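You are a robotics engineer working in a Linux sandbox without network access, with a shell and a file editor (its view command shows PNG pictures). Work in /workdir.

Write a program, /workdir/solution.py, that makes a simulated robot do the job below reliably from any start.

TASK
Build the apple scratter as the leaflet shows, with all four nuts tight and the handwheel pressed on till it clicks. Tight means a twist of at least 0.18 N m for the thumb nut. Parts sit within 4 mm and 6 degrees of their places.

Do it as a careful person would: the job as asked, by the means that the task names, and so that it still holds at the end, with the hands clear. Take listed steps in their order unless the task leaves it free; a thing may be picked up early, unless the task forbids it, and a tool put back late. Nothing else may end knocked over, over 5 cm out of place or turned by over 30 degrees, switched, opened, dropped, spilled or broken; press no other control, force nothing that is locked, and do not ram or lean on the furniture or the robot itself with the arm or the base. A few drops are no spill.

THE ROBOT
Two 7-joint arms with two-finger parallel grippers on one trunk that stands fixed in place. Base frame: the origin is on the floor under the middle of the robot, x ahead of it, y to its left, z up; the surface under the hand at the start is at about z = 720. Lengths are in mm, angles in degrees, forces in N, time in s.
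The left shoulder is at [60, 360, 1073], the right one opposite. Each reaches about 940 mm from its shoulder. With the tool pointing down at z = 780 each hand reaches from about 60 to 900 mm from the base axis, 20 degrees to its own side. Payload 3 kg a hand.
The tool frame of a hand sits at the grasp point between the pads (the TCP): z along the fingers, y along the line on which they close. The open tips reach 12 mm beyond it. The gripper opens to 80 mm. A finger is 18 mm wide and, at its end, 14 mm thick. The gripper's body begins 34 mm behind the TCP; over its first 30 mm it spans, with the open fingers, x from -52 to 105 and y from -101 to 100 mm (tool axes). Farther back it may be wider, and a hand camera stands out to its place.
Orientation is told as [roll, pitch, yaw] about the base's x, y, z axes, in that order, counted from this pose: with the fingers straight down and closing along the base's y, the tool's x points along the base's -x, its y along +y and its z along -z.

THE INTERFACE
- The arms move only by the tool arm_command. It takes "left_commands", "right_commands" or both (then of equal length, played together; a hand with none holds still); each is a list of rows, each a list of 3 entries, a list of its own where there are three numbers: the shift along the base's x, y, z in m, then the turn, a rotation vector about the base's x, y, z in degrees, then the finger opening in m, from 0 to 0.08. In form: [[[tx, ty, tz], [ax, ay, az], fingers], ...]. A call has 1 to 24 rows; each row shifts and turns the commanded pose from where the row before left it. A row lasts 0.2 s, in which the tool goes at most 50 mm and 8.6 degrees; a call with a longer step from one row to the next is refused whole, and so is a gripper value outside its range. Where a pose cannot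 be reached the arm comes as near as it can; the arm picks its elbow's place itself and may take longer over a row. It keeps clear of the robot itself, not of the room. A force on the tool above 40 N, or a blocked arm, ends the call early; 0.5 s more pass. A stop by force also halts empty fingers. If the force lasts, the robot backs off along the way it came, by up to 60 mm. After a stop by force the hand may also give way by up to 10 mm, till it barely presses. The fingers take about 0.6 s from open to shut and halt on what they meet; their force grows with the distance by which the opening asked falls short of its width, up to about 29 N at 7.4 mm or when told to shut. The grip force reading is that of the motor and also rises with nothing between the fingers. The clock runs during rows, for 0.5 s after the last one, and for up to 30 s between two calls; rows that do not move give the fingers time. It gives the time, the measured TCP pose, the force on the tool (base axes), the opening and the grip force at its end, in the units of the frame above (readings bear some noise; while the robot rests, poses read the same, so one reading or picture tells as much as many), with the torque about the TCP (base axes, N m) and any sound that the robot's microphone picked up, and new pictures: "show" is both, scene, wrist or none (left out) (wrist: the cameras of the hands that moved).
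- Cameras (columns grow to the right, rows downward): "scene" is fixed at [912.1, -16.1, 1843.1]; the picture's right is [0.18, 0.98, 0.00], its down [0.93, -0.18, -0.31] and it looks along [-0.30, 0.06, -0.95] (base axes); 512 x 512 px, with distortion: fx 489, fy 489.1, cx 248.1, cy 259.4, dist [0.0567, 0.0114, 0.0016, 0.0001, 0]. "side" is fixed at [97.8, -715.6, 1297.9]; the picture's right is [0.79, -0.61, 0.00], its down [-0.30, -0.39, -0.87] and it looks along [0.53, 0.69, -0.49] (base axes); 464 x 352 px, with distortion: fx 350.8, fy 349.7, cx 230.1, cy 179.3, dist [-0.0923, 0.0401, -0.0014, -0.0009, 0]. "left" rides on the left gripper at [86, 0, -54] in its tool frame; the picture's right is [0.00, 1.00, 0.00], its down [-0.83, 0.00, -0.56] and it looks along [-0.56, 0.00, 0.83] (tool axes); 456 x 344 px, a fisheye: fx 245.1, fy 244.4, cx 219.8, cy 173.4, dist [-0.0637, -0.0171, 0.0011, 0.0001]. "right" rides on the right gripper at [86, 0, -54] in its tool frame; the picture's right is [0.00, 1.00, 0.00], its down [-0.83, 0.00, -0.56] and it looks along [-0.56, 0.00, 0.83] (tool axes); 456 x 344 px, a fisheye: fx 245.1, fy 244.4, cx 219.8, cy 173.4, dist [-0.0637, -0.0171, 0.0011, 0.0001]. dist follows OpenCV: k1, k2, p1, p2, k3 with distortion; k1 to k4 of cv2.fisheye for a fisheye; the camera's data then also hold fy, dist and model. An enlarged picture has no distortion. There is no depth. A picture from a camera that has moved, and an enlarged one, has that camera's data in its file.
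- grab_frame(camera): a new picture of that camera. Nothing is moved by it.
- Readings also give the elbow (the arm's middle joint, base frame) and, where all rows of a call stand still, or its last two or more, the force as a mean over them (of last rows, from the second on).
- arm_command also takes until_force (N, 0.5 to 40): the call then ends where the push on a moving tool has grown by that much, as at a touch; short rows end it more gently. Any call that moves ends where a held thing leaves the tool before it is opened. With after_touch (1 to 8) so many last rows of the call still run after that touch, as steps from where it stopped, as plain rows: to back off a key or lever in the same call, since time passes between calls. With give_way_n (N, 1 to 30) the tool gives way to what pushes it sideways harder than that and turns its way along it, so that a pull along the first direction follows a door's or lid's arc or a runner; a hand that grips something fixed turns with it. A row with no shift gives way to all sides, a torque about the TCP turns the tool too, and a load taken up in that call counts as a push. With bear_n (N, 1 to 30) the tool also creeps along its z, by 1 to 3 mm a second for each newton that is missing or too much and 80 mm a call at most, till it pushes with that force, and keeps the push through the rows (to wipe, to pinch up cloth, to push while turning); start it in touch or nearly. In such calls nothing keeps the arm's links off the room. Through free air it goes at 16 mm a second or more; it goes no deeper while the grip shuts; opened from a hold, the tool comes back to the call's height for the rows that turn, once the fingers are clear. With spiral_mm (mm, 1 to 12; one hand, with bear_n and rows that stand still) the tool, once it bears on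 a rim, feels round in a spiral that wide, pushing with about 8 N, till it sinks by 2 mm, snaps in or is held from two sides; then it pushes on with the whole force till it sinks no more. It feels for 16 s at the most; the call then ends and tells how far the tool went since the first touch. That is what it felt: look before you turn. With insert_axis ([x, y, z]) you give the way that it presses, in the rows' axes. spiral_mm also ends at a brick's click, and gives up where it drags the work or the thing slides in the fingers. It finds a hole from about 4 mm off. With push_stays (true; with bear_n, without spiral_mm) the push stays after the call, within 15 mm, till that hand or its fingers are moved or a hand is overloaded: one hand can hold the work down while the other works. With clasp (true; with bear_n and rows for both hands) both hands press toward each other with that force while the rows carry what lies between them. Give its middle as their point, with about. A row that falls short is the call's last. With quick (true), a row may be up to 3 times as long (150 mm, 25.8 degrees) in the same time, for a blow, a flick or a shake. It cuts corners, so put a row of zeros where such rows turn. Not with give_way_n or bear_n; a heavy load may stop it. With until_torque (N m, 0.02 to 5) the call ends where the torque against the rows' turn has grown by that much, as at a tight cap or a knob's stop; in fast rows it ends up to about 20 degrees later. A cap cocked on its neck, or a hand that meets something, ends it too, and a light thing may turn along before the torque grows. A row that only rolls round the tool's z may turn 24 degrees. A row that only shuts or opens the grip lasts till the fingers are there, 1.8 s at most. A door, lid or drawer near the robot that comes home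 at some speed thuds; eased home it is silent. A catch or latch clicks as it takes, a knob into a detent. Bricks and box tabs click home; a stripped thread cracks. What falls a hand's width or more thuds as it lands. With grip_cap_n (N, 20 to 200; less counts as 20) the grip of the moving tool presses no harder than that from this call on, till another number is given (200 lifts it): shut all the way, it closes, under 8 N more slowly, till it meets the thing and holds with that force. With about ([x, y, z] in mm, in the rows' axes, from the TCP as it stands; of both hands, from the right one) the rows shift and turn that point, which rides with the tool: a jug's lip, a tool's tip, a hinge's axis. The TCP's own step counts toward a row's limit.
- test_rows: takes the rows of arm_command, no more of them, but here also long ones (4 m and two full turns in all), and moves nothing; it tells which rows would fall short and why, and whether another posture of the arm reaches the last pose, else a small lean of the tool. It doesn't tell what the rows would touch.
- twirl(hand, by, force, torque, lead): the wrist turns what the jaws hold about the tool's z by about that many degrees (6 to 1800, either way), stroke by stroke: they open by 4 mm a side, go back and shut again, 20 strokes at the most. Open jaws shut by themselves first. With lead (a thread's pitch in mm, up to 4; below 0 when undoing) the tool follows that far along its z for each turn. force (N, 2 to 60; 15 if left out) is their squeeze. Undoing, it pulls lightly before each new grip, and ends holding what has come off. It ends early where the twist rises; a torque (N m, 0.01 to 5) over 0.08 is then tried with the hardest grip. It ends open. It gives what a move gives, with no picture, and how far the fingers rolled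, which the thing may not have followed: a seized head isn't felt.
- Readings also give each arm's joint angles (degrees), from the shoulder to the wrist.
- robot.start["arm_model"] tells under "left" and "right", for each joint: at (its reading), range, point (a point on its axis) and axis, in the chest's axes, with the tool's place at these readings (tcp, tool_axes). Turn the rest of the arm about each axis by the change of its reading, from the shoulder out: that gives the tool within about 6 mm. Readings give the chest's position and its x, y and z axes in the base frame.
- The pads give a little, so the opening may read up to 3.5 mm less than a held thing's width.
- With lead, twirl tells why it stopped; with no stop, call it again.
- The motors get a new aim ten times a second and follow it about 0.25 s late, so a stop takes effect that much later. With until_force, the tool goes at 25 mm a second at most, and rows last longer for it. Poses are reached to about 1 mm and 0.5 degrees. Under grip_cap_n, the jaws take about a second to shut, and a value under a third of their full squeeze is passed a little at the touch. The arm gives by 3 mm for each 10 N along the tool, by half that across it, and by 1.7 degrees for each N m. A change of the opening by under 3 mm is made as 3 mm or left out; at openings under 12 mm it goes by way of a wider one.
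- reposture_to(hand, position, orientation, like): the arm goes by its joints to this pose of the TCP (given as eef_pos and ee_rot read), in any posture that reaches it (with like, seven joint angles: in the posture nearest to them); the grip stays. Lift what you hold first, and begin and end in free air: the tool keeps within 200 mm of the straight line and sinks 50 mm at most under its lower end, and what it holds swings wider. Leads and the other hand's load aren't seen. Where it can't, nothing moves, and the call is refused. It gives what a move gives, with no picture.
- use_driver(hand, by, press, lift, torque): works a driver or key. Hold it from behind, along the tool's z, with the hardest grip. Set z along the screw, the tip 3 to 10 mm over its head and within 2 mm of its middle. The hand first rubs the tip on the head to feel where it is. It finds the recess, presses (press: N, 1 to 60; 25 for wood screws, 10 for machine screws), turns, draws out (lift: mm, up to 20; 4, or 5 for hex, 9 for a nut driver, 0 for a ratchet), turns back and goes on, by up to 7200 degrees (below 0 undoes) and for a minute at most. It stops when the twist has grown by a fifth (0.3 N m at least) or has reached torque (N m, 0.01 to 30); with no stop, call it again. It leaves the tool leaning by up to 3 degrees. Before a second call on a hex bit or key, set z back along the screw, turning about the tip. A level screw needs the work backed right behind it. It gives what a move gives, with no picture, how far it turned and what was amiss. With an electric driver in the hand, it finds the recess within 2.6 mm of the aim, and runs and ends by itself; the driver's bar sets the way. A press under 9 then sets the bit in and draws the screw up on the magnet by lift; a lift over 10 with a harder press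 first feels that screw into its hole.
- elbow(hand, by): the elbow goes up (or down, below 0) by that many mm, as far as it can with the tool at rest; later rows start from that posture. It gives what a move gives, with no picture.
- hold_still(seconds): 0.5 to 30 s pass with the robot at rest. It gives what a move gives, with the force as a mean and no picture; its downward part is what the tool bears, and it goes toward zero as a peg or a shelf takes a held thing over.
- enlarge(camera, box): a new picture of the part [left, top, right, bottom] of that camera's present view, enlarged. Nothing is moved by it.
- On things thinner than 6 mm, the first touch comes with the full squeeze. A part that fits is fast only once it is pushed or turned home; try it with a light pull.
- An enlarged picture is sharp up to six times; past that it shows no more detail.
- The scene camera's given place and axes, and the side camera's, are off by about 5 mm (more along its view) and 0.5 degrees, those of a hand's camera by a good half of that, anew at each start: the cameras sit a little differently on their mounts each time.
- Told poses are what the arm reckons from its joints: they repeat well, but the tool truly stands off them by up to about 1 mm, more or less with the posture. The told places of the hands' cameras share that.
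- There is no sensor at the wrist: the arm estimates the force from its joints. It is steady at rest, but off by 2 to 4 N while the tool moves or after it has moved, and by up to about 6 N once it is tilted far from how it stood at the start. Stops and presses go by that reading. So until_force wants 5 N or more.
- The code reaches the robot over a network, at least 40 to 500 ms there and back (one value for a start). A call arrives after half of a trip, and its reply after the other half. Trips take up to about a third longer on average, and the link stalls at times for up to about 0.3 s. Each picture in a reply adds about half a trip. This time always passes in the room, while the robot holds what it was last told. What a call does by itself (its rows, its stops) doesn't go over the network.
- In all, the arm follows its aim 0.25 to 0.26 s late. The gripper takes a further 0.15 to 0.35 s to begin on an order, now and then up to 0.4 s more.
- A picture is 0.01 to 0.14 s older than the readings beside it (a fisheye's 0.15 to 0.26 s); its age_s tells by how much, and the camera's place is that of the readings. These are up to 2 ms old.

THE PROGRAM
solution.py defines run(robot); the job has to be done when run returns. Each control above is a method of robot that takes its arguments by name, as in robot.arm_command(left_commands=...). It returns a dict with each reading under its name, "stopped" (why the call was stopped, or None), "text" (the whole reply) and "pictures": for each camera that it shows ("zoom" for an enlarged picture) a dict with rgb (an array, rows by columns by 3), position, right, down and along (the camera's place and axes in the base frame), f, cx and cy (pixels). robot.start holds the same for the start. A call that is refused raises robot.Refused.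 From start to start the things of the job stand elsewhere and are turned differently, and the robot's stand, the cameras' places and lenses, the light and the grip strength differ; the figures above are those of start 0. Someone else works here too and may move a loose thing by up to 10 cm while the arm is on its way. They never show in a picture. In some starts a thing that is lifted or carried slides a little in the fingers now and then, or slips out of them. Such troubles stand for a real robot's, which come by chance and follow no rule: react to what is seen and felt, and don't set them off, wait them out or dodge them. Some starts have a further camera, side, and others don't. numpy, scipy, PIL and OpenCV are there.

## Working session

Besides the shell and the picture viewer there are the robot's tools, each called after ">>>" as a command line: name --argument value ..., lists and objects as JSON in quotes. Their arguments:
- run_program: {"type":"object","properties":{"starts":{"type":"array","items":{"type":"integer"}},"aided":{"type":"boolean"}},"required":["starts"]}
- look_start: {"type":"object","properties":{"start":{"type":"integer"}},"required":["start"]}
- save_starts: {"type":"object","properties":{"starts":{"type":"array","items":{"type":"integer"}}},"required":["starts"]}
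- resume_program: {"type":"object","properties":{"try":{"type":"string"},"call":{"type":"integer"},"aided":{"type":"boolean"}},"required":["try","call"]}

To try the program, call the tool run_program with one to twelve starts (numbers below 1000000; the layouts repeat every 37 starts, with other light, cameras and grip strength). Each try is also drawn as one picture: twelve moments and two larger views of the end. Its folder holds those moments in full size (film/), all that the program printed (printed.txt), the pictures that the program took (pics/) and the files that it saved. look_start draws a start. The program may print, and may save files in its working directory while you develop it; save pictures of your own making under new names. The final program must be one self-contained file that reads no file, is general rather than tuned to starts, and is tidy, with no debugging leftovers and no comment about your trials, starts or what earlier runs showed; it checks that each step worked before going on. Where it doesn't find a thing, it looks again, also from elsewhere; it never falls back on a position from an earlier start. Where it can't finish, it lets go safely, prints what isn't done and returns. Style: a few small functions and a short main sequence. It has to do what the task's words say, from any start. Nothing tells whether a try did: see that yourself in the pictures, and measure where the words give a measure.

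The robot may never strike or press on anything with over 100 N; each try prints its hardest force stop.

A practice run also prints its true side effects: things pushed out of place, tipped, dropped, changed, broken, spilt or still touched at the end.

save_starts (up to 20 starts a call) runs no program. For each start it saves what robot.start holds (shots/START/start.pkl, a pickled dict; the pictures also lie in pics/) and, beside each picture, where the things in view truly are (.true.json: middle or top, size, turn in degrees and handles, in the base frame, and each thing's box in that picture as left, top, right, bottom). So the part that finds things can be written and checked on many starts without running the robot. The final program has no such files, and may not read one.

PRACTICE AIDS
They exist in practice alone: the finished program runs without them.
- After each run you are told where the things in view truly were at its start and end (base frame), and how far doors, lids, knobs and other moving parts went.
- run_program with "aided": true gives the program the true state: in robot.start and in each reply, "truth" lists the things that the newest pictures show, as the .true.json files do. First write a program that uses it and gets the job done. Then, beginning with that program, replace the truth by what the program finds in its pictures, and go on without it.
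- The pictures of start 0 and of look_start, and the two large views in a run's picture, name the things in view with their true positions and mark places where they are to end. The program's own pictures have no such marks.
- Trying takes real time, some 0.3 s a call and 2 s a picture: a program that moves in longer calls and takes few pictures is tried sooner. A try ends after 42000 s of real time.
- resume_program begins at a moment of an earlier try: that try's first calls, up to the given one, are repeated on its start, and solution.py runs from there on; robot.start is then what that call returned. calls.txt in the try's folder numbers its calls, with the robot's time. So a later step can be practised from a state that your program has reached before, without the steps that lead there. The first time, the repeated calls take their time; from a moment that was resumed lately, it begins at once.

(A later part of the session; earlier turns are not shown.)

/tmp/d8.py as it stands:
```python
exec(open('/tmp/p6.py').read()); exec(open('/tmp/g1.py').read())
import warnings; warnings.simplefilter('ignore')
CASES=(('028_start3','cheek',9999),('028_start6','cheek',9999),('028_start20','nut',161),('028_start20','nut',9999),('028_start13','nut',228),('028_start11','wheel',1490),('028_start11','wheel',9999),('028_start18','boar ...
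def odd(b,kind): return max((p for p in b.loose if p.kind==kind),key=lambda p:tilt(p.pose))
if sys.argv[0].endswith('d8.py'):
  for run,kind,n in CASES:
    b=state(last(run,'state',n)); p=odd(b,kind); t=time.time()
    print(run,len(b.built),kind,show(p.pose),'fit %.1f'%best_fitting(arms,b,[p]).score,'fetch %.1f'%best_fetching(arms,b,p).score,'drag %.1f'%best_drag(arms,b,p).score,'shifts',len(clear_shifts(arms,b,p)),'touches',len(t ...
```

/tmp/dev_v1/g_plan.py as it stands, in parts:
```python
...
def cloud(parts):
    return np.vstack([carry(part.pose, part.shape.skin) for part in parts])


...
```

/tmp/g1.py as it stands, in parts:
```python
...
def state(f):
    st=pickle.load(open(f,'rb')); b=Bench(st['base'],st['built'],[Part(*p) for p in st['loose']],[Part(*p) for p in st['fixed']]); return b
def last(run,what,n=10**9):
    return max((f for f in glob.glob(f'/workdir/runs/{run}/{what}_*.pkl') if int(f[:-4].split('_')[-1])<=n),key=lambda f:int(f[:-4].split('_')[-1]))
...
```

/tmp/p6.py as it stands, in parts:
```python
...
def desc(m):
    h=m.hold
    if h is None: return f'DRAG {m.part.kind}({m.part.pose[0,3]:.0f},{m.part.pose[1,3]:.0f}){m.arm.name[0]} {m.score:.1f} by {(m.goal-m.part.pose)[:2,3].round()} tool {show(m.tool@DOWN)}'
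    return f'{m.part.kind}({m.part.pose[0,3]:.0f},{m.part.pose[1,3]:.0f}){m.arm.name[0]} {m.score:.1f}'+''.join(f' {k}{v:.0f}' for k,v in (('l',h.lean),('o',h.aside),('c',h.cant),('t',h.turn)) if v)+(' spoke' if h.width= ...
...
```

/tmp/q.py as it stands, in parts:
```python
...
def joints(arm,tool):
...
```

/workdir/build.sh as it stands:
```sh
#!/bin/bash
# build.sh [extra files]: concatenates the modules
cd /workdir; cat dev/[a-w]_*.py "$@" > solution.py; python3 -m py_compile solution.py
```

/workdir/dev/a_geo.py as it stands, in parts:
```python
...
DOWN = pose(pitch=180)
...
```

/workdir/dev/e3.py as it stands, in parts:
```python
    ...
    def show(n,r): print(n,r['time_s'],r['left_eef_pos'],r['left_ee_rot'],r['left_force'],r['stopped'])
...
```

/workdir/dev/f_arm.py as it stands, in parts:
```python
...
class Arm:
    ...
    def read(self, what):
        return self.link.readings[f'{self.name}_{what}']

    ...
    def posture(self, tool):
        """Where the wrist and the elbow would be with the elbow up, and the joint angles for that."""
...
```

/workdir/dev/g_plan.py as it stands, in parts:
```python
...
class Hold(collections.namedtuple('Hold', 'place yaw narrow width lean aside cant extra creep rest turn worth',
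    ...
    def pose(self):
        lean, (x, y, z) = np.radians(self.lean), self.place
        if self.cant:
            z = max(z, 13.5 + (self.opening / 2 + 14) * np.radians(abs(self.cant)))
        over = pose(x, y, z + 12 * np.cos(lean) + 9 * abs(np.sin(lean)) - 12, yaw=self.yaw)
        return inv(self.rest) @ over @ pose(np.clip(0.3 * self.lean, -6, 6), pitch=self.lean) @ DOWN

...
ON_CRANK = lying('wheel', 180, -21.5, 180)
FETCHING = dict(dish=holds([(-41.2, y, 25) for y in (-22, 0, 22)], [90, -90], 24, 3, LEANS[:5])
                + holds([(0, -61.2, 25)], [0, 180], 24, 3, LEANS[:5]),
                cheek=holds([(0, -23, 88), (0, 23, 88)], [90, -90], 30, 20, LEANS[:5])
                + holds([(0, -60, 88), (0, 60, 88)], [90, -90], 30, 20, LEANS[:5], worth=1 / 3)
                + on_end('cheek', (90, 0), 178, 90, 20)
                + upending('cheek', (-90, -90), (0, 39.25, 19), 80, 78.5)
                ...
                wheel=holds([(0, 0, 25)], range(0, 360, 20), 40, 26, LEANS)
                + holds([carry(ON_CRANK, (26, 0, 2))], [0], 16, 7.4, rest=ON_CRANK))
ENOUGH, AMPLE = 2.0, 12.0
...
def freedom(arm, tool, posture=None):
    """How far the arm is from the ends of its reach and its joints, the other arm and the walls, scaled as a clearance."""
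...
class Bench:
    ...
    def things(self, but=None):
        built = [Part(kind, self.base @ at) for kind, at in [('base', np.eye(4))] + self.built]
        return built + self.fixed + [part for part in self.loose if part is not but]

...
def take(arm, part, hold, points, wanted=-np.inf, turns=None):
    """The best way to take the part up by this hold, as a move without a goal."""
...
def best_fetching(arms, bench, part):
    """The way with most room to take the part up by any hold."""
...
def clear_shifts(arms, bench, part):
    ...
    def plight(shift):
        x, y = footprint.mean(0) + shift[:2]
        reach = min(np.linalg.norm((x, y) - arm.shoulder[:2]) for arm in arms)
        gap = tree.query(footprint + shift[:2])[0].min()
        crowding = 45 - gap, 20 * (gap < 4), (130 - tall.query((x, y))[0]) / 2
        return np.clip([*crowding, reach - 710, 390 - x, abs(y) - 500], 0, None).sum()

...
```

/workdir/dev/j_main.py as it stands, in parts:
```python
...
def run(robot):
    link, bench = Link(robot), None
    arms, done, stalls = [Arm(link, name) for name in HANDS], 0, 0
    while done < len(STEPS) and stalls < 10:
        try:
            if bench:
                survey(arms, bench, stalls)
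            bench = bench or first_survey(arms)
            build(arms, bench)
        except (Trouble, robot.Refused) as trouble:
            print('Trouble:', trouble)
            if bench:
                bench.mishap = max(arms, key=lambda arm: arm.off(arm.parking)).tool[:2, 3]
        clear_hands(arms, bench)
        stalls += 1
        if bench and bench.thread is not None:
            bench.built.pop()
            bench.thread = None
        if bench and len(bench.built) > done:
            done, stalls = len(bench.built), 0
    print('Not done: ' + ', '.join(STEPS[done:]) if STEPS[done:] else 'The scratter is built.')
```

>>> resume_program --try "032_start0" --call 221 --aided true

```text
start 0: the program ran to its end; ended at 636 s after 53 calls; force stops 0; side effects: none; picture: runs/034_start0/film.png
truly, at the start (base frame, mm): scratter base middle [624.0, 48.0, 801.0], turned -102.0 degrees; pulp dish middle [713.0, 444.0, 735.0], turned 170.0 degrees; oak cheek middle [566.0, 181.0, 770.0], turned -93.0 degrees; top rail middle [585.0, -92.0, 731.0], turned -94.0 degrees; bronze bush middle [439.0, 39.0, 733.0], turned -150.0 degrees; oak cheek middle [571.0, 238.0, 770.0], turned 90.0 degrees; top rail middle [508.0, -144.0, 731.0], turned -90.0 degrees; bronze bush middle [317.0, -88.0, 733.0], turned -82.0 degrees; breast board middle [550.0, 350.0, 768.0], turned 0.0 degrees; breast board middle [550.0, 310.0, 768.0], turned 0.0 degrees; studded drum middle [741.0, 259.0, 758.0], turned 180.0 degrees; green hopper middle [526.0, -296.0, 751.0], turned 30.0 degrees; thumb nut middle [640.0, -143.0, 731.0], turned 31.0 degrees; thumb nut middle [786.0, -3.0, 731.0], turned -24.0 degrees; thumb nut middle [790.0, -60.0, 731.0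], turned -126.0 degrees; thumb nut middle [786.0, 98.0, 731.0], turned -17.0 degrees
truly, at the end (base frame, mm): scratter base middle [624.0, 48.0, 801.0], turned -102.0 degrees; pulp dish middle [713.0, 444.0, 735.0], turned 170.0 degrees; oak cheek middle [566.0, 181.0, 770.0], turned -93.0 degrees; top rail middle [585.0, -92.0, 731.0], turned -94.0 degrees; bronze bush middle [439.0, 39.0, 733.0], turned -150.0 degrees; oak cheek middle [571.0, 238.0, 770.0], turned 90.0 degrees; top rail middle [508.0, -144.0, 731.0], turned -90.0 degrees; bronze bush middle [317.0, -88.0, 733.0], turned -82.0 degrees; breast board middle [550.0, 350.0, 768.0], turned 0.0 degrees; breast board middle [550.0, 310.0, 768.0], turned 0.0 degrees; studded drum middle [741.0, 259.0, 758.0], turned 180.0 degrees; green hopper middle [526.0, -296.0, 751.0], turned 30.0 degrees; thumb nut middle [640.0, -143.0, 731.0], turned 31.0 degrees; thumb nut middle [786.0, -3.0, 731.0], turned -24.0 degrees; thumb nut middle [790.0, -60.0, 731.0], turned -126.0 degrees; thumb nut middle [786.0, 98.0, 731.0], turned -17.0 degrees
WHEEL (427.4 -452.2 755.0 | -174.8 -21.6 -173.1)
WHEEL (377.8 139.5 720.7 | -0.0 0.0 -0.3)
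```

```bash
cd /workdir; sed -i 's/holds(\[carry(ON_CRANK, (26, 0, 2))\], \[0\], 16/holds([carry(ON_CRANK, (26, 0, 2))], [0, 180], 16/' dev/g_plan.py; cat > /tmp/t1.py <<'E'
exec(open('/tmp/d8.py').read())
b=state('/workdir/runs/032_start0/state_460.pkl'); b=state(last('032_start0','state',480)); p=odd(b,'wheel'); print(show(p.pose)); m=best_fetching(arms,b,p); print(m.arm and desc(m))
for h in FETCHING['wheel'][-2:]:
  for giver in arms:
    shown = pose(410, 0, 1005, yaw=90 * giver.side) @ pose(pitch=68.5) @ ON_CRANK; t=shown@h.pose
    print(show(t@DOWN),giver.posture(t).joints.round(),freedom(giver,t), take(giver,p,h,cloud(b.things(p))).score)
E
python3 /tmp/t1.py; grep -n "SLIP\|TROUBLE\|REFUSED" runs/028_start*/log.txt | grep -c REFUSED; grep -c "falls short" runs/02[6-9]*/log.txt runs/030*/log.txt | grep -v ":0"
```

```text
(284.4 -236.9 754.8 | 174.87 -21.80 -160.21)
wheel(284,-237)l -23.7 spoke
(410.0 32.0 1032.7 | -0.00 68.50 90.00) [ 29. -12.   0. 151.  97.  55.  45.] 10.39264843208332 -23.741045475345658
(410.0 -32.0 1032.7 | 0.00 68.50 -90.00) [ 29. -12.   0. 151.  97.  55.  45.] 10.39264843208332 -36.41661336710678
(410.0 32.0 1032.7 | 0.00 -68.50 -90.00) [  29.  -12.    0.  151.   97.   55. -135.] 10.39264843208332 -23.67746665181097
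(410.0 -32.0 1032.7 | -0.00 -68.50 90.00) [  29.  -12.    0.  151.   97.   55. -135.] 10.39264843208332 -36.57999443209418
7
runs/026_start78/log.txt:2
runs/026_start88/log.txt:2
runs/027_start15/log.txt:7
runs/027_start19/log.txt:13
runs/027_start26/log.txt:1
runs/028_start18/log.txt:2
runs/028_start26/log.txt:2
runs/028_start4/log.txt:3
runs/028_start7/log.txt:1
runs/028_start8/log.txt:4
runs/030_start119/log.txt:1
```

```bash
cd /workdir; sed -i 's/and stalls < 10:/and stalls < 15:/' dev/j_main.py; rm -rf /tmp/dev_v8; cp -r dev /tmp/dev_v8; (python3 /tmp/p6.py $(seq 0 2 36) > /tmp/pa.txt &  python3 /tmp/p6.py $(seq 1 2 35) > /tmp/pb.txt; wait); cat /tmp/pa.txt /tmp/pb.txt | sort -n | cut -c1-200 | grep -c .; grep -h "TROUBLE\|DRAG\|FIT\[" /tmp/pa.txt /tmp/pb.txt | cut -c1-260; ./build.sh dev/xlog.py dev/xdrop.py
```

```text
Still running in the background as job /tmp/bash_jobs.1000/358e5cdb92a5 (pid 2852).
```

```bash
cat /tmp/pa.txt /tmp/pb.txt | sort -n | cut -c1-180; ps aux | grep p6 | head -3
```

```text
0  c n r n n 46s/6
1  n r n n 49s/7
2  b b 31s/4
3  n w n @0[nut(829,31)l 3.1 l37 c6] 55s/6
4  b n n @0[nut(826,-9)r 3.4 l20 o24 c4] 35s/4
5  w b b n n n 53s/5
6  n r c n b @0[rail(791,-59)r 4.9 l-20 o24 c4] 123s/28
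7  n @0[nut(796,40)l 4.1 l-10 c-8] @0[bush(819,-34)l 0.3 l-20 c2] 52s/8
8  n n w b n b 57s/7
9  n w 40s/5
10  n n b r n 52s/5
11  n c w 26s/3
12  n n @0[DRAG wheel(923,-351)r 3.6 by [-53. -53.] tool (882.4 -329.1 744.4 | 0.00 15.00 165.00)] w 46s/14
13  n n @0[DRAG wheel(896,-132)r 4.7 by [-134.  -78.] tool (855.8 -152.6 744.4 | 0.00 15.00 180.00)] 91s/21
14  n n b @0[nut(812,18)r 3.2 l40] @0[DRAG wheel(942,-252)r 3.1 by [-100. -173.] tool (904.1 -289.0 745.4 | 0.00 42.00 -135.00)] 56s/10
15  r @0[wheel(932,-237)r 1.7 l40] @0[nut(874,43)l -1.0 l31 o21 c-4] 38s/8
16  29s/3
17  n r n @0[wheel(911,-300)r 2.8 l-20] 39s/3
18  n n n n w @0[bush(787,10)l 2.3 l-10 c8] 66s/7
19  r n n b 46s/5
20  c b r n n 63s/9
21  n n r b n 70s/9
22  n n n 41s/5
23  n n w n @0[nut(817,-13)r 4.0 l16 c-0] n 76s/11
24  n n r 42s/5
25  n n r n @0[nut(881,222)l 3.5 l20 c-8] 61s/7
26  r n @0[nut(914,249)l 4.4 l-26 o24 c3] @0[nut(834,-25)r 1.3 l-15 c8] @11[DRAG wheel(941,-370)r 3.9 by [-173. -100.] tool (895.3 -395.6 745.4 | 0.00 42.00 -135.00)] 213s/18
27  r n b b n 47s/6
28  n n n w @0[nut(806,42)l 2.5 o24 c4] 50s/8
29  n n r @0[rail(619,-144)l 4.3 l40 c8] 56s/12
30  r n b w n n 53s/5
31  n n n b 33s/5
32  b r @2[nut(644,42)l 4.1 l-20 c-8] 133s/27
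33  w n @0[nut(867,-84)r 3.6 l22 o24 c4] @0[nut(838,-15)r -0.8 l-17 c9] n 65s/11
34  n n r @0[nut(806,-40)r 4.6 o-24 c-4] 44s/6
35  n n w r 47s/6
36  n n 36s/5
agent     3201  0.0  0.0   4320  2648 ?        S    08:12   0:00 grep p6
```

```bash
cd /workdir; sed -i 's/reach - 710/reach - 770/' dev/g_plan.py; rm -rf /tmp/dev_v8; cp -r dev /tmp/dev_v8; ./build.sh dev/xlog.py dev/xdrop.py
```

```text
(no output)
```

>>> run_program --starts '[200,201,202,203,204,205,206,207,208,209,210,211]' --aided true

```text
start 200: the program ran to its end; ended at 4216 s after 1533 calls; force stops 0; side effects: none; picture: runs/035_start200/film.png
truly, at the start (base frame, mm): scratter base middle [667.0, 72.0, 801.0], turned -94.0 degrees; pulp dish middle [524.0, 436.0, 735.0], turned 93.0 degrees; oak cheek middle [655.0, 199.0, 770.0], turned -95.0 degrees; top rail middle [711.0, -63.0, 731.0], turned -87.0 degrees; bronze bush middle [448.0, 2.0, 733.0], turned -166.0 degrees; oak cheek middle [645.0, 255.0, 770.0], turned 90.0 degrees; top rail middle [507.0, -203.0, 731.0], turned 148.0 degrees; bronze bush middle [465.0, -70.0, 733.0], turned -34.0 degrees; breast board middle [650.0, 350.0, 768.0], turned 0.0 degrees; breast board middle [650.0, 310.0, 768.0], turned 0.0 degrees; studded drum middle [841.0, 259.0, 758.0], turned 180.0 degrees; green hopper middle [686.0, -286.0, 751.0], turned -20.0 degrees; thumb nut middle [874.0, 43.0, 731.0], turned -82.0 degrees; thumb nut middle [796.0, -111.0, 731.0], turned -164.0 degrees; thumb nut middle [729.0, -134.0, 731.0], turned -44.0 degrees; thumb nut middle [819.0, -177.0, 731.0], turned -91.0 degrees
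truly, at the end (base frame, mm): scratter base middle [676.0, 88.0, 801.0], turned -102.0 degrees; pulp dish middle [677.0, 88.0, 750.0], turned 78.0 degrees; oak cheek middle [706.0, 229.0, 730.0], turned -104.0 degrees; top rail middle [340.0, -159.0, 731.0], turned -180.0 degrees; bronze bush middle [448.0, 2.0, 733.0], turned -166.0 degrees; oak cheek middle [690.0, 147.0, 790.0], turned 78.0 degrees; top rail middle [507.0, -203.0, 731.0], turned 148.0 degrees; bronze bush middle [700.0, 481.0, 733.0], turned -177.0 degrees; breast board middle [650.0, 350.0, 768.0], turned 0.0 degrees; breast board middle [650.0, 315.0, 768.0], turned 0.0 degrees; studded drum middle [403.0, 203.0, 748.0], turned 45.0 degrees; green hopper middle [686.0, -286.0, 751.0], turned -20.0 degrees; thumb nut middle [643.0, -76.0, 731.0], turned -110.0 degrees; thumb nut middle [796.0, -111.0, 731.0], turned -164.0 degrees; thumb nut middle [729.0, -134.0, 731.0], turned -44.0 degrees; thumb nut middle [340.0, 80.0, 731.0], turned 150.0 degrees
Trouble: the hand does not get at the nut
SLIP nut
Trouble: harness slip
SLIP bush
Trouble: harness slip
Trouble: the nut is not where it was
Trouble: the wheel is not where it was
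SLIP dish
Trouble: harness slip
SLIP cheek
Trouble: harness slip
Trouble: the fingertips do not get at the cheek
Trouble: the cheek is not where it was
Trouble: the fingertips do not get at the cheek
Trouble: the fingertips do not get at the cheek
Trouble: the cheek is not where it was
Trouble: no way to take a cheek to its place
Trouble: no way to take a cheek to its place
Trouble: no way to take a cheek to its place
Trouble: no way to take a cheek to its place
Trouble: no way to take a cheek to its place
Trouble: no way to take a cheek to its place
Trouble: no way to take a cheek to its place
Trouble: no way to take a cheek to its place
Trouble: no way to take a cheek to its place
Trouble: no way to take a cheek to its place
Trouble: no way to take a cheek to its place
Trouble: no way to take a cheek to its place
Trouble: no way to take a cheek to its place
Trouble: no way to take a cheek to its place
Trouble: no way to take a cheek to its place
Trouble: no way to take a cheek to its place
Not done: cheek, bush, bush, board, board, drum, rail, rail, hopper, nut, nut, nut, nut, wheel

start 201: the program ran to its end; ended at 4491 s after 2624 calls; force stops 0; side effects: none; picture: runs/035_start201/film.png
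truly, at the start (base frame, mm): scratter base middle [384.0, -57.0, 801.0], turned -114.0 degrees; pulp dish middle [705.0, 396.0, 735.0], turned 178.0 degrees; oak cheek middle [572.0, 100.0, 770.0], turned -87.0 degrees; top rail middle [562.0, -243.0, 731.0], turned 114.0 degrees; bronze bush middle [478.0, -365.0, 733.0], turned -128.0 degrees; oak cheek middle [583.0, 160.0, 770.0], turned 90.0 degrees; top rail middle [638.0, -43.0, 731.0], turned -102.0 degrees; bronze bush middle [375.0, -314.0, 733.0], turned 157.0 degrees; breast board middle [550.0, 250.0, 768.0], turned 0.0 degrees; breast board middle [550.0, 210.0, 768.0], turned 0.0 degrees; studded drum middle [741.0, 159.0, 758.0], turned 180.0 degrees; green hopper middle [621.0, -420.0, 751.0], turned 171.0 degrees; thumb nut middle [833.0, 219.0, 731.0], turned -24.0 degrees; thumb nut middle [772.0, 18.0, 731.0], turned 96.0 degrees; thumb nut middle [733.0, -127.0, 731.0], turned 61.0 degrees; thumb nut middle [595.0, -157.0, 731.0], turned 146.0 degrees
truly, at the end (base frame, mm): scratter base middle [385.0, -57.0, 801.0], turned -114.0 degrees; pulp dish middle [385.0, -57.0, 750.0], turned 66.0 degrees; oak cheek middle [361.0, -112.0, 790.0], turned -115.0 degrees; top rail middle [562.0, -243.0, 731.0], turned 114.0 degrees; bronze bush middle [410.0, -2.0, 827.0], turned 66.0 degrees; oak cheek middle [410.0, -2.0, 790.0], turned -114.0 degrees; top rail middle [638.0, -43.0, 731.0], turned -102.0 degrees; bronze bush middle [360.0, -111.0, 827.0], turned 66.0 degrees; breast board middle [550.0, 250.0, 768.0], turned 0.0 degrees; breast board middle [512.0, 129.0, 760.0], turned 23.0 degrees; studded drum middle [741.0, 159.0, 758.0], turned 180.0 degrees; green hopper middle [621.0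, -420.0, 751.0], turned 171.0 degrees; thumb nut middle [833.0, 219.0, 731.0], turned -24.0 degrees; thumb nut middle [772.0, 18.0, 731.0], turned 96.0 degrees; thumb nut middle [733.0, -127.0, 731.0], turned 61.0 degrees; thumb nut middle [595.0, -157.0, 731.0], turned 146.0 degrees
SLIP cheek
Trouble: harness slip
Trouble: the hand does not get at the cheek
Trouble: the board does not go in
Trouble: the board does not go in
SLIP board
Trouble: harness slip
Trouble: the board does not go in
Trouble: the board does not go in
Trouble: the board does not go in
Trouble: the board does not go in
Trouble: the board does not go in
Trouble: the board does not go in
Trouble: the board does not go in
Trouble: the board does not go in
Trouble: the board does not go in
Trouble: the board does not go in
Trouble: the board does not go in
Trouble: the board does not go in
Trouble: the board does not go in
Not done: board, board, drum, rail, rail, hopper, nut, nut, nut, nut, wheel

start 202: the program ran to its end; ended at 15124 s after 8448 calls; force stops 0; side effects: none; picture: runs/035_start202/film.png
truly, at the start (base frame, mm): scratter base middle [601.0, -8.0, 801.0], turned -83.0 degrees; pulp dish middle [736.0, 497.0, 735.0], turned 143.0 degrees; oak cheek middle [620.0, 118.0, 770.0], turned -88.0 degrees; top rail middle [629.0, -141.0, 731.0], turned -96.0 degrees; bronze bush middle [433.0, -365.0, 733.0], turned -61.0 degrees; oak cheek middle [643.0, 182.0, 770.0], turned 96.0 degrees; top rail middle [633.0, -206.0, 731.0], turned -90.0 degrees; bronze bush middle [568.0, -268.0, 733.0], turned -177.0 degrees; breast board middle [600.0, 300.0, 768.0], turned 0.0 degrees; breast board middle [600.0, 260.0, 768.0], turned 0.0 degrees; studded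 drum middle [791.0, 209.0, 758.0], turned 180.0 degrees; green hopper middle [691.0, -374.0, 751.0], turned -92.0 degrees; thumb nut middle [760.0, -77.0, 731.0], turned 152.0 degrees; thumb nut middle [786.0, -247.0, 731.0], turned -169.0 degrees; thumb nut middle [846.0, -114.0, 731.0], turned -3.0 degrees; thumb nut middle [519.0, -357.0, 731.0], turned 72.0 degrees
truly, at the end (base frame, mm): scratter base middle [601.0, -8.0, 801.0], turned -83.0 degrees; pulp dish middle [600.0, -9.0, 750.0], turned 97.0 degrees; oak cheek middle [608.0, -68.0, 790.0], turned -83.0 degrees; top rail middle [608.0, -67.0, 851.0], turned 97.0 degrees; bronze bush middle [594.0, 51.0, 827.0], turned -83.0 degrees; oak cheek middle [594.0, 51.0, 790.0], turned 97.0 degrees; top rail middle [473.0, -162.0, 730.0], turned -119.0 degrees; bronze bush middle [608.0, -68.0, 827.0], turned 97.0 degrees; breast board middle [564.0, -13.0, 820.0], turned -83.0 degrees; breast board middle [639.0, -4.0, 820.0], turned -83.0 degrees; studded drum middle [603.0, -24.0, 833.0], turned 7.0 degrees; green hopper middle [692.0, -376.0, 751.0], turned -92.0 degrees; thumb nut middle [380.0, -1.0, 731.0], turned -159.0 degrees; thumb nut middle [786.0, -247.0, 731.0], turned -169.0 degrees; thumb nut middle [437.0, -178.0, 731.0], turned 68.0 degrees; thumb nut middle [519.0, -357.0, 731.0], turned 72.0 degrees
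Trouble: the right hand was stopped: stopped in row 17 (right hand): the held thing left the tool; the commanded pose is now the measured one
Trouble: the right hand was stopped: stopped in row 10 (right hand): the held thing left the tool; the commanded pose is now the measured one
SLIP cheek
Trouble: harness slip
SLIP bush
Trouble: harness slip
SLIP board
Trouble: harness slip
SLIP drum
Trouble: harness slip
SLIP rail
Trouble: harness slip
Trouble: the rail has slid too far in the fingers
Trouble: the rail has slid too far in the fingers
Trouble: the rail has slid too far in the fingers
Trouble: the rail has slid too far in the fingers
Trouble: the rail has slid too far in the fingers
Trouble: the rail has slid too far in the fingers
Trouble: the rail has slid too far in the fingers
Trouble: the left hand was stopped: stopped in row 7 (left hand): the held thing left the tool; the commanded pose is now the measured one
Trouble: the left hand was stopped: stopped in row 2 (left hand): the held thing left the tool; the commanded pose is now the measured one
Trouble: the left hand was stopped: stopped in row 7 (left hand): the held thing left the tool; the commanded pose is now the measured one
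Trouble: the right hand was stopped: stopped in row 7 (right hand): the held thing left the tool; the commanded pose is now the measured one
Not done: rail, hopper, nut, nut, nut, nut, wheel

start 203: the program ran to its end; ended at 4173 s after 1870 calls; force stops 0; side effects: none; picture: runs/035_start203/film.png
truly, at the start (base frame, mm): scratter base middle [641.0, 106.0, 801.0], turned -93.0 degrees; pulp dish middle [514.0, 616.0, 735.0], turned -65.0 degrees; oak cheek middle [626.0, 253.0, 770.0], turned -89.0 degrees; top rail middle [429.0, 107.0, 731.0], turned -159.0 degrees; bronze bush middle [787.0, 10.0, 733.0], turned 129.0 degrees; oak cheek middle [645.0, 297.0, 770.0], turned 90.0 degrees; top rail middle [478.0, -111.0, 731.0], turned -70.0 degrees; bronze bush middle [414.0, -279.0, 733.0], turned -149.0 degrees; breast board middle [600.0, 400.0, 768.0], turned 0.0 degrees; breast board middle [600.0, 360.0, 768.0], turned 0.0 degrees; studded drum middle [791.0, 309.0, 758.0], turned 180.0 degrees; green hopper middle [689.0, -188.0, 751.0], turned 19.0 degrees; thumb nut middle [676.0, -31.0, 731.0], turned 45.0 degrees; thumb nut middle [620.0, -33.0, 731.0], turned -10.0 degrees; thumb nut middle [732.0, -15.0, 731.0], turned 13.0 degrees; thumb nut middle [787.0, 106.0, 731.0], turned -161.0 degrees
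truly, at the end (base frame, mm): scratter base middle [641.0, 106.0, 801.0], turned -94.0 degrees; pulp dish middle [641.0, 106.0, 750.0], turned 86.0 degrees; oak cheek middle [646.0, 165.0, 790.0], turned 86.0 degrees; top rail middle [646.0, 166.0, 851.0], turned -94.0 degrees; bronze bush middle [637.0, 46.0, 827.0], turned 86.0 degrees; oak cheek middle [637.0, 46.0, 790.0], turned -94.0 degrees; top rail middle [637.0, 46.0, 851.0], turned 86.0 degrees; bronze bush middle [646.0, 166.0, 827.0], turned 86.0 degrees; breast board middle [604.0, 108.0, 820.0], turned -94.0 degrees; breast board middle [679.0, 103.0, 820.0], turned -94.0 degrees; studded drum middle [640.0, 89.0, 833.0], turned 176.0 degrees; green hopper middle [642.0, 105.0, 893.0], turned 86.0 degrees; thumb nut middle [565.0, 171.0, 881.0], turned -179.0 degrees; thumb nut middle [725.0, 160.0, 881.0], turned -125.0 degrees; thumb nut middle [557.0, 51.0, 881.0], turned 28.0 degrees; thumb nut middle [717.0, 40.0, 881.0], turned -34.0 degrees
Trouble: the left hand was stopped: stopped in row 16 (left hand): the held thing left the tool; the commanded pose is now the measured one
SLIP nut
Trouble: harness slip
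SLIP cheek
Trouble: harness slip
Trouble: the left hand was stopped: stopped in row 8 (left hand): the held thing left the tool; the commanded pose is now the measured one
SLIP drum
Trouble: harness slip
Trouble: the hand does not get at the drum
SLIP hopper
Trouble: harness slip
Trouble: the left hand was stopped: stopped in row 7 (left hand): the held thing left the tool; the commanded pose is now the measured one
Trouble: the left hand was stopped: stopped in row 4 (left hand): the held thing left the tool; the commanded pose is now the measured one
Trouble: the right hand was stopped: stopped in row 18 (right hand): the held thing left the tool; the commanded pose is now the measured one
Trouble: the nut is not where it was
Trouble: the right hand was stopped: stopped in row 13 (right hand): the held thing left the tool; the commanded pose is now the measured one
The scratter is built.

start 204: the program ran to its end; ended at 2944 s after 1141 calls; force stops 0; side effects: none; picture: runs/035_start204/film.png
truly, at the start (base frame, mm): scratter base middle [562.0, 54.0, 801.0], turned -85.0 degrees; pulp dish middle [549.0, 506.0, 735.0], turned 140.0 degrees; oak cheek middle [584.0, 184.0, 770.0], turned -96.0 degrees; top rail middle [625.0, -91.0, 731.0], turned -89.0 degrees; bronze bush middle [403.0, -271.0, 733.0], turned -83.0 degrees; oak cheek middle [557.0, 260.0, 770.0], turned 92.0 degrees; top rail middle [581.0, -156.0, 731.0], turned -107.0 degrees; bronze bush middle [468.0, -259.0, 733.0], turned -15.0 degrees; breast board middle [550.0, 350.0, 768.0], turned 0.0 degrees; breast board middle [550.0, 310.0, 768.0], turned 0.0 degrees; studded drum middle [741.0, 259.0, 758.0], turned 180.0 degrees; green hopper middle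 [604.0, -336.0, 751.0], turned -6.0 degrees; thumb nut middle [708.0, 109.0, 731.0], turned -175.0 degrees; thumb nut middle [675.0, 391.0, 731.0], turned 118.0 degrees; thumb nut middle [757.0, -37.0, 731.0], turned -58.0 degrees; thumb nut middle [717.0, -150.0, 731.0], turned -12.0 degrees
truly, at the end (base frame, mm): scratter base middle [563.0, 53.0, 801.0], turned -86.0 degrees; pulp dish middle [564.0, 53.0, 750.0], turned 93.0 degrees; oak cheek middle [559.0, 113.0, 790.0], turned 94.0 degrees; top rail middle [559.0, 113.0, 851.0], turned -87.0 degrees; bronze bush middle [566.0, -8.0, 827.0], turned -87.0 degrees; oak cheek middle [566.0, -7.0, 790.0], turned -86.0 degrees; top rail middle [567.0, -7.0, 851.0], turned 94.0 degrees; bronze bush middle [559.0, 113.0, 827.0], turned -86.0 degrees; breast board middle [525.0, 51.0, 820.0], turned -87.0 degrees; breast board middle [601.0, 55.0, 820.0], turned -87.0 degrees; studded drum middle [563.0, 35.0, 833.0], turned 3.0 degrees; green hopper middle [564.0, 53.0, 893.0], turned 94.0 degrees; thumb nut middle [639.0, 119.0, 881.0], turned -27.0 degrees; thumb nut middle [487.0, -12.0, 881.0], turned 114.0 degrees; thumb nut middle [479.0, 108.0, 881.0], turned -77.0 degrees; thumb nut middle [646.0, -1.0, 881.0], turned 51.0 degrees
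SLIP bush
Trouble: harness slip
SLIP board
Trouble: harness slip
SLIP drum
Trouble: harness slip
The scratter is built.

start 205: the program ran to its end; ended at 2923 s after 1297 calls; force stops 0; side effects: none; picture: runs/035_start205/film.png
truly, at the start (base frame, mm): scratter base middle [628.0, 40.0, 801.0], turned -95.0 degrees; pulp dish middle [436.0, 498.0, 735.0], turned 55.0 degrees; oak cheek middle [557.0, 189.0, 770.0], turned -93.0 degrees; top rail middle [427.0, 113.0, 731.0], turned 2.0 degrees; bronze bush middle [700.0, -87.0, 733.0], turned -145.0 degrees; oak cheek middle [486.0, 241.0, 770.0], turned 91.0 degrees; top rail middle [291.0, -248.0, 731.0], turned 52.0 degrees; bronze bush middle [528.0, -87.0, 733.0], turned 151.0 degrees; breast board middle [550.0, 350.0, 768.0], turned 0.0 degrees; breast board middle [550.0, 310.0, 768.0], turned 0.0 degrees; studded drum middle [741.0, 259.0, 758.0], turned 180.0 degrees; green hopper middle [569.0, -274.0, 751.0], turned -2.0 degrees; thumb nut middle [802.0, -39.0, 731.0], turned 180.0 degrees; thumb nut middle [781.0, 60.0, 731.0], turned 122.0 degrees; thumb nut middle [679.0, -193.0, 731.0], turned 171.0 degrees; thumb nut middle [693.0, -269.0, 731.0], turned -1.0 degrees
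truly, at the end (base frame, mm): scratter base middle [629.0, 40.0, 801.0], turned -96.0 degrees; pulp dish middle [629.0, 39.0, 750.0], turned -96.0 degrees; oak cheek middle [635.0, 99.0, 790.0], turned 84.0 degrees; top rail middle [634.0, 100.0, 851.0], turned -96.0 degrees; bronze bush middle [635.0, 99.0, 827.0], turned 84.0 degrees; oak cheek middle [623.0, -20.0, 790.0], turned -96.0 degrees; top rail middle [622.0, -19.0, 851.0], turned 84.0 degrees; bronze bush middle [623.0, -21.0, 827.0], turned 84.0 degrees; breast board middle [667.0, 35.0, 820.0], turned -96.0 degrees; breast board middle [591.0, 43.0, 820.0], turned -96.0 degrees; studded drum middle [628.0, 22.0, 833.0], turned 174.0 degrees; green hopper middle [629.0, 40.0, 893.0], turned 84.0 degrees; thumb nut middle [715.0, 91.0, 881.0], turned -81.0 degrees; thumb nut middle [556.0, 108.0, 881.0], turned -132.0 degrees; thumb nut middle [702.0, -28.0, 881.0], turned -91.0 degrees; thumb nut middle [543.0, -11.0, 881.0], turned -29.0 degrees
SLIP rail
Trouble: harness slip
SLIP nut
Trouble: harness slip
SLIP cheek
Trouble: harness slip
SLIP bush
Trouble: harness slip
SLIP wheel
Trouble: harness slip
The scratter is built.

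start 206: the program ran to its end; ended at 5627 s after 2966 calls; force stops 0; side effects: none; picture: runs/035_start206/film.png
truly, at the start (base frame, mm): scratter base middle [585.0, -100.0, 801.0], turned -90.0 degrees; pulp dish middle [641.0, 294.0, 735.0], turned 0.0 degrees; oak cheek middle [563.0, 23.0, 770.0], turned -80.0 degrees; top rail middle [324.0, -255.0, 731.0], turned 164.0 degrees; bronze bush middle [406.0, -67.0, 733.0], turned 122.0 degrees; oak cheek middle [535.0, 108.0, 770.0], turned 95.0 degrees; top rail middle [579.0, -255.0, 731.0], turned -77.0 degrees; bronze bush middle [366.0, -385.0, 733.0], turned 162.0 degrees; breast board middle [550.0, 200.0, 768.0], turned 0.0 degrees; breast board middle [550.0, 160.0, 768.0], turned 0.0 degrees; studded drum middle [741.0, 109.0, 758.0], turned 180.0 degrees; green hopper middle [618.0, -452.0, 751.0], turned -1.0 degrees; thumb nut middle [811.0, 231.0, 731.0], turned 10.0 degrees; thumb nut middle [756.0, -63.0, 731.0], turned -77.0 degrees; thumb nut middle [789.0, -269.0, 731.0], turned -139.0 degrees; thumb nut middle [754.0, -202.0, 731.0], turned 100.0 degrees
truly, at the end (base frame, mm): 
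SLIP cheek
Trouble: harness slip
SLIP bush
Trouble: harness slip
Trouble: the dish is not where it was
Trouble: the left hand was stopped: stopped in row 7 (left hand): the held thing left the tool; the commanded pose is now the measured one
Trouble: the right hand was stopped: stopped in row 8 (right hand): the held thing left the tool; the commanded pose is now the measured one
Trouble: the right hand was stopped: stopped in row 2 (right hand): the held thing left the tool; the commanded pose is now the measured one
Trouble: the cheek is not where it was
Trouble: the cheek is not where it was
SLIP board
Trouble: harness slip
Trouble: the board does not go in
Trouble: the board does not go in
Trouble: the board does not go in
Trouble: the board does not go in
Trouble: the board does not go in
Trouble: the board does not go in
Trouble: the board does not go in
Trouble: the board does not go in
Trouble: the board does not go in
Trouble: the board does not go in
Trouble: the board does not go in
Trouble: the board does not go in
Trouble: the board does not go in
Trouble: the board does not go in
Trouble: the board does not go in
Not done: board, board, drum, rail, rail, hopper, nut, nut, nut, nut, wheel

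start 207: the program ran to its end; ended at 3224 s after 1256 calls; force stops 0; side effects: none; picture: runs/035_start207/film.png
truly, at the start (base frame, mm): scratter base middle [537.0, -54.0, 801.0], turned -86.0 degrees; pulp dish middle [404.0, 329.0, 735.0], turned -61.0 degrees; oak cheek middle [584.0, 67.0, 770.0], turned -92.0 degrees; top rail middle [355.0, 52.0, 731.0], turned 23.0 degrees; bronze bush middle [338.0, -227.0, 733.0], turned -38.0 degrees; oak cheek middle [536.0, 137.0, 770.0], turned 108.0 degrees; top rail middle [566.0, -241.0, 731.0], turned -88.0 degrees; bronze bush middle [544.0, -292.0, 733.0], turned -14.0 degrees; breast board middle [550.0, 250.0, 768.0], turned 0.0 degrees; breast board middle [550.0, 210.0, 768.0], turned 0.0 degrees; studded drum middle [741.0, 159.0, 758.0], turned 180.0 degrees; green hopper middle [596.0, -445.0, 751.0], turned 35.0 degrees; thumb nut middle [888.0, 217.0, 731.0], turned -5.0 degrees; thumb nut middle [658.0, 235.0, 731.0], turned 48.0 degrees; thumb nut middle [809.0, -23.0, 731.0], turned -92.0 degrees; thumb nut middle [690.0, -103.0, 731.0], turned 93.0 degrees
truly, at the end (base frame, mm): scratter base middle [536.0, -54.0, 801.0], turned -85.0 degrees; pulp dish middle [537.0, -55.0, 750.0], turned -85.0 degrees; oak cheek middle [531.0, 6.0, 790.0], turned 95.0 degrees; top rail middle [530.0, 6.0, 851.0], turned -85.0 degrees; bronze bush middle [541.0, -114.0, 827.0], turned 94.0 degrees; oak cheek middle [541.0, -113.0, 790.0], turned -85.0 degrees; top rail middle [541.0, -113.0, 851.0], turned 95.0 degrees; bronze bush middle [531.0, 6.0, 827.0], turned -85.0 degrees; breast board middle [498.0, -58.0, 820.0], turned -85.0 degrees; breast board middle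 [574.0, -51.0, 820.0], turned 95.0 degrees; studded drum middle [537.0, -70.0, 833.0], turned 4.0 degrees; green hopper middle [536.0, -54.0, 893.0], turned 95.0 degrees; thumb nut middle [461.0, -120.0, 881.0], turned -158.0 degrees; thumb nut middle [610.0, 13.0, 881.0], turned -90.0 degrees; thumb nut middle [620.0, -107.0, 881.0], turned -135.0 degrees; thumb nut middle [451.0, -1.0, 881.0], turned 155.0 degrees
Trouble: the dish is not where it was
SLIP drum
Trouble: harness slip
Trouble: the drum is not where it was
SLIP hopper
Trouble: harness slip
SLIP nut
Trouble: harness slip
SLIP wheel
Trouble: harness slip
The scratter is built.

start 208: the program ran to its end; ended at 4578 s after 1978 calls; force stops 0; side effects: none; picture: runs/035_start208/film.png
truly, at the start (base frame, mm): scratter base middle [655.0, -7.0, 801.0], turned -90.0 degrees; pulp dish middle [727.0, 391.0, 735.0], turned 97.0 degrees; oak cheek middle [610.0, 111.0, 770.0], turned -91.0 degrees; top rail middle [435.0, -129.0, 731.0], turned 10.0 degrees; bronze bush middle [473.0, -360.0, 733.0], turned -174.0 degrees; oak cheek middle [642.0, 201.0, 770.0], turned 83.0 degrees; top rail middle [626.0, -196.0, 731.0], turned -92.0 degrees; bronze bush middle [417.0, -347.0, 733.0], turned -34.0 degrees; breast board middle [600.0, 300.0, 768.0], turned 0.0 degrees; breast board middle [600.0, 260.0, 768.0], turned 0.0 degrees; studded drum middle [791.0, 209.0, 758.0], turned 180.0 degrees; green hopper middle [668.0, -373.0, 751.0], turned -17.0 degrees; thumb nut middle [817.0, -13.0, 731.0], turned 113.0 degrees; thumb nut middle [644.0, -142.0, 731.0], turned 177.0 degrees; thumb nut middle [836.0, -64.0, 731.0], turned -107.0 degrees; thumb nut middle [734.0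, -137.0, 731.0], turned 46.0 degrees
truly, at the end (base frame, mm): scratter base middle [653.0, -6.0, 801.0], turned -90.0 degrees; pulp dish middle [653.0, -7.0, 750.0], turned -89.0 degrees; oak cheek middle [653.0, 53.0, 790.0], turned 90.0 degrees; top rail middle [435.0, -129.0, 731.0], turned 10.0 degrees; bronze bush middle [654.0, -67.0, 827.0], turned 91.0 degrees; oak cheek middle [654.0, -67.0, 790.0], turned 91.0 degrees; top rail middle [626.0, -196.0, 731.0], turned -92.0 degrees; bronze bush middle [653.0, 53.0, 827.0], turned -90.0 degrees; breast board middle [592.0, 125.0, 724.0], turned -9.0 degrees; breast board middle [597.0, 210.0, 733.0], turned -3.0 degrees; studded drum middle [789.0, 209.0, 758.0], turned 0.0 degrees; green hopper middle [668.0, -373.0, 751.0], turned -17.0 degrees; thumb nut middle [395.0, 317.0, 731.0], turned 158.0 degrees; thumb nut middle [340.0, -160.0, 731.0], turned -158.0 degrees; thumb nut middle [419.0, 201.0, 731.0], turned 111.0 degrees; thumb nut middle [341.0, 0.0, 731.0], turned -29.0 degrees
Trouble: the right hand was stopped: stopped in row 4 (right hand): the held thing left the tool; the commanded pose is now the measured one
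SLIP nut
Trouble: harness slip
SLIP dish
Trouble: harness slip
SLIP cheek
Trouble: harness slip
Trouble: the cheek is not where it was
Trouble: the fingers missed the cheek
Trouble: the cheek is not where it was
Trouble: the cheek is not where it was
Trouble: the board is not where it was
Trouble: the board has turned in the fingers
Trouble: the board does not go in
Trouble: the board does not go in
Trouble: the board does not go in
SLIP board
Trouble: harness slip
Trouble: the left hand was stopped: stopped in row 8 (left hand): the held thing left the tool; the commanded pose is now the measured one
Trouble: the fingertips do not get at the board
Trouble: the fingertips do not get at the board
Trouble: the fingertips do not get at the board
Trouble: the fingertips do not get at the board
Trouble: the board is not where it was
Trouble: the board is not where it was
Trouble: the fingertips do not get at the board
Trouble: the board is not where it was
Trouble: the board is not where it was
Not done: board, board, drum, rail, rail, hopper, nut, nut, nut, nut, wheel

start 209: the program ran to its end; ended at 5316 s after 2769 calls; force stops 1, the hardest at 40 N; side effects: none; picture: runs/035_start209/film.png
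truly, at the start (base frame, mm): scratter base middle [583.0, 75.0, 801.0], turned -90.0 degrees; pulp dish middle [354.0, 406.0, 735.0], turned -128.0 degrees; oak cheek middle [564.0, 192.0, 770.0], turned -89.0 degrees; top rail middle [597.0, -75.0, 731.0], turned -78.0 degrees; bronze bush middle [399.0, -27.0, 733.0], turned -81.0 degrees; oak cheek middle [520.0, 251.0, 770.0], turned 91.0 degrees; top rail middle [567.0, -152.0, 731.0], turned -97.0 degrees; bronze bush middle [429.0, -149.0, 733.0], turned 132.0 degrees; breast board middle [550.0, 350.0, 768.0], turned 0.0 degrees; breast board middle [550.0, 310.0, 768.0], turned 0.0 degrees; studded drum middle [741.0, 259.0, 758.0], turned 180.0 degrees; green hopper middle [534.0, -309.0, 751.0], turned 27.0 degrees; thumb nut middle [751.0, 9.0, 731.0], turned -83.0 degrees; thumb nut middle [746.0, -113.0, 731.0], turned 88.0 degrees; thumb nut middle [809.0, 215.0, 731.0], turned -163.0 degrees; thumb nut middle [769.0, -64.0, 731.0], turned 172.0 degrees
truly, at the end (base frame, mm): scratter base middle [583.0, 75.0, 801.0], turned -90.0 degrees; pulp dish middle [583.0, 74.0, 750.0], turned 90.0 degrees; oak cheek middle [583.0, 134.0, 790.0], turned 90.0 degrees; top rail middle [680.0, 460.0, 731.0], turned -90.0 degrees; bronze bush middle [583.0, 134.0, 827.0], turned -90.0 degrees; oak cheek middle [584.0, 15.0, 790.0], turned 90.0 degrees; top rail middle [567.0, -152.0, 731.0], turned -97.0 degrees; bronze bush middle [584.0, 15.0, 827.0], turned -90.0 degrees; breast board middle [550.0, 355.0, 768.0], turned 0.0 degrees; breast board middle [339.0, 318.0, 773.0], turned -45.0 degrees; studded drum middle [461.0, 518.0, 748.0], turned 89.0 degrees; green hopper middle [534.0, -309.0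, 751.0], turned 27.0 degrees; thumb nut middle [379.0, 80.0, 731.0], turned -8.0 degrees; thumb nut middle [746.0, -113.0, 731.0], turned 88.0 degrees; thumb nut middle [809.0, 215.0, 731.0], turned -163.0 degrees; thumb nut middle [340.0, -221.0, 731.0], turned 36.0 degrees
SLIP drum
Trouble: harness slip
SLIP dish
Trouble: harness slip
Trouble: the cheek has slid too far in the fingers
SLIP cheek
Trouble: harness slip
Trouble: the cheek is not where it was
Trouble: the cheek is not where it was
Trouble: the board does not go in
Trouble: the board does not go in
Trouble: the board does not go in
Trouble: the board does not go in
Trouble: the board does not go in
Trouble: the board does not go in
Trouble: the left hand was stopped: stopped in row 5 (left hand): the held thing left the tool; the commanded pose is now the measured one
Trouble: the board does not go in
Trouble: the left hand was stopped: stopped in row 15 (left hand): the held thing left the tool; the commanded pose is now the measured one
Trouble: no way to take a board to its place
Trouble: the board does not go in
Trouble: the board does not go in
Trouble: the board does not go in
Trouble: the board does not go in
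Trouble: the board does not go in
Trouble: the left hand falls short
Not done: board, board, drum, rail, rail, hopper, nut, nut, nut, nut, wheel

start 210: the program ran to its end; ended at 3323 s after 1392 calls; force stops 2, the hardest at 40 N; side effects: none; picture: runs/035_start210/film.png
truly, at the start (base frame, mm): scratter base middle [637.0, -40.0, 801.0], turned -91.0 degrees; pulp dish middle [768.0, 389.0, 735.0], turned -59.0 degrees; oak cheek middle [584.0, 79.0, 770.0], turned -95.0 degrees; top rail middle [646.0, -175.0, 731.0], turned -92.0 degrees; bronze bush middle [744.0, -240.0, 733.0], turned -93.0 degrees; oak cheek middle [549.0, 151.0, 770.0], turned 81.0 degrees; top rail middle [432.0, -137.0, 731.0], turned 157.0 degrees; bronze bush middle [468.0, -344.0, 733.0], turned 57.0 degrees; breast board middle [600.0, 250.0, 768.0], turned 0.0 degrees; breast board middle [600.0, 210.0, 768.0], turned 0.0 degrees; studded drum middle [791.0, 159.0, 758.0], turned 180.0 degrees; green hopper middle [652.0, -403.0, 751.0], turned -20.0 degrees; thumb nut middle [853.0, -242.0, 731.0], turned 10.0 degrees; thumb nut middle [881.0, 222.0, 731.0], turned 93.0 degrees; thumb nut middle [786.0, -120.0, 731.0], turned 126.0 degrees; thumb nut middle [783.0, -192.0, 731.0], turned -106.0 degrees
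truly, at the end (base frame, mm): scratter base middle [637.0, -42.0, 801.0], turned -91.0 degrees; pulp dish middle [638.0, -42.0, 750.0], turned 90.0 degrees; oak cheek middle [483.0, 115.0, 746.0], turned -106.0 degrees; top rail middle [400.0, -440.0, 731.0], turned 45.0 degrees; bronze bush middle [744.0, -240.0, 733.0], turned -93.0 degrees; oak cheek middle [543.0, 162.0, 741.0], turned 74.0 degrees; top rail middle [721.0, 360.0, 731.0], turned -90.0 degrees; bronze bush middle [468.0, -344.0, 733.0], turned 57.0 degrees; breast board middle [600.0, 250.0, 768.0], turned 0.0 degrees; breast board middle [601.0, 215.0, 768.0], turned 0.0 degrees; studded drum middle [791.0, 159.0, 758.0], turned -180.0 degrees; green hopper middle [652.0, -403.0, 751.0], turned -20.0 degrees; thumb nut middle [520.0, -240.0, 731.0], turned 145.0 degrees; thumb nut middle [403.0, 277.0, 731.0], turned 158.0 degrees; thumb nut middle [340.0, 160.0, 731.0], turned 96.0 degrees; thumb nut middle [365.0, 34.0, 731.0], turned -81.0 degrees
SLIP cheek
Trouble: harness slip
Trouble: the cheek is not where it was
Trouble: the hand does not get at the cheek
Trouble: the hand does not get at the cheek
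Trouble: the fingers missed the cheek
Trouble: the cheek is not where it was
Trouble: the cheek is not where it was
Trouble: the cheek is not where it was
Trouble: the fingertips do not get at the cheek
Trouble: the cheek is not where it was
Trouble: the cheek is not where it was
Trouble: the cheek is not where it was
Trouble: the hand does not get at the cheek
Trouble: the cheek is not where it was
Trouble: the cheek is not where it was
Trouble: the hand does not get at the cheek
Trouble: the cheek is not where it was
Not done: cheek, cheek, bush, bush, board, board, drum, rail, rail, hopper, nut, nut, nut, nut, wheel

start 211: the program ran to its end; ended at 3481 s after 1287 calls; force stops 3, the hardest at 40 N; side effects: none; picture: runs/035_start211/film.png
truly, at the start (base frame, mm): scratter base middle [683.0, -38.0, 801.0], turned -91.0 degrees; pulp dish middle [401.0, 179.0, 735.0], turned 74.0 degrees; oak cheek middle [593.0, 86.0, 770.0], turned -97.0 degrees; top rail middle [704.0, -164.0, 731.0], turned 88.0 degrees; bronze bush middle [797.0, -229.0, 733.0], turned -161.0 degrees; oak cheek middle [648.0, 164.0, 770.0], turned 92.0 degrees; top rail middle [528.0, -183.0, 731.0], turned 178.0 degrees; bronze bush middle [465.0, -457.0, 733.0], turned -134.0 degrees; breast board middle [650.0, 250.0, 768.0], turned 0.0 degrees; breast board middle [650.0, 210.0, 768.0], turned 0.0 degrees; studded drum middle [841.0, 159.0, 758.0], turned 180.0 degrees; green hopper middle [692.0, -376.0, 751.0], turned 14.0 degrees; thumb nut middle [834.0, -25.0, 731.0], turned 92.0 degrees; thumb nut middle [829.0, -163.0, 731.0], turned -3.0 degrees; thumb nut middle [914.0, 249.0, 731.0], turned 76.0 degrees; thumb nut middle [520.0, 25.0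, 731.0], turned -68.0 degrees
truly, at the end (base frame, mm): scratter base middle [685.0, -39.0, 801.0], turned -90.0 degrees; pulp dish middle [688.0, -40.0, 753.0], turned -91.0 degrees; oak cheek middle [598.0, -54.0, 765.0], turned -1.0 degrees; top rail middle [384.0, -109.0, 731.0], turned -150.0 degrees; bronze bush middle [797.0, -229.0, 733.0], turned -161.0 degrees; oak cheek middle [686.0, 21.0, 790.0], turned 90.0 degrees; top rail middle [587.0, -238.0, 730.0], turned 62.0 degrees; bronze bush middle [465.0, -457.0, 733.0], turned -134.0 degrees; breast board middle [650.0, 250.0, 768.0], turned 0.0 degrees; breast board middle [650.0, 210.0, 768.0], turned 0.0 degrees; studded drum middle [680.0, 386.0, 748.0], turned 90.0 degrees; green hopper middle [692.0, -376.0, 751.0], turned 14.0 degrees; thumb nut middle [400.0, -300.0, 731.0], turned -105.0 degrees; thumb nut middle [640.0, -198.0, 731.0], turned -92.0 degrees; thumb nut middle [484.0, 321.0, 731.0], turned -105.0 degrees; thumb nut middle [468.0, 71.0, 732.0], turned -87.0 degrees
Trouble: the wheel is not where it was
SLIP cheek
Trouble: harness slip
SLIP drum
Trouble: harness slip
Trouble: the cheek is not where it was
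Trouble: the fingertips do not get at the cheek
Trouble: the cheek is not where it was
Trouble: the cheek is not where it was
Trouble: the cheek is not where it was
Trouble: the cheek is not where it was
Trouble: the cheek is not where it was
Trouble: the cheek is not where it was
Trouble: the cheek is not where it was
Trouble: the cheek is not where it was
Trouble: the cheek is not where it was
Trouble: the cheek is not where it was
Trouble: the cheek is not where it was
Trouble: the cheek is not where it was
Not done: cheek, bush, bush, board, board, drum, rail, rail, hopper, nut, nut, nut, nut, wheel
```

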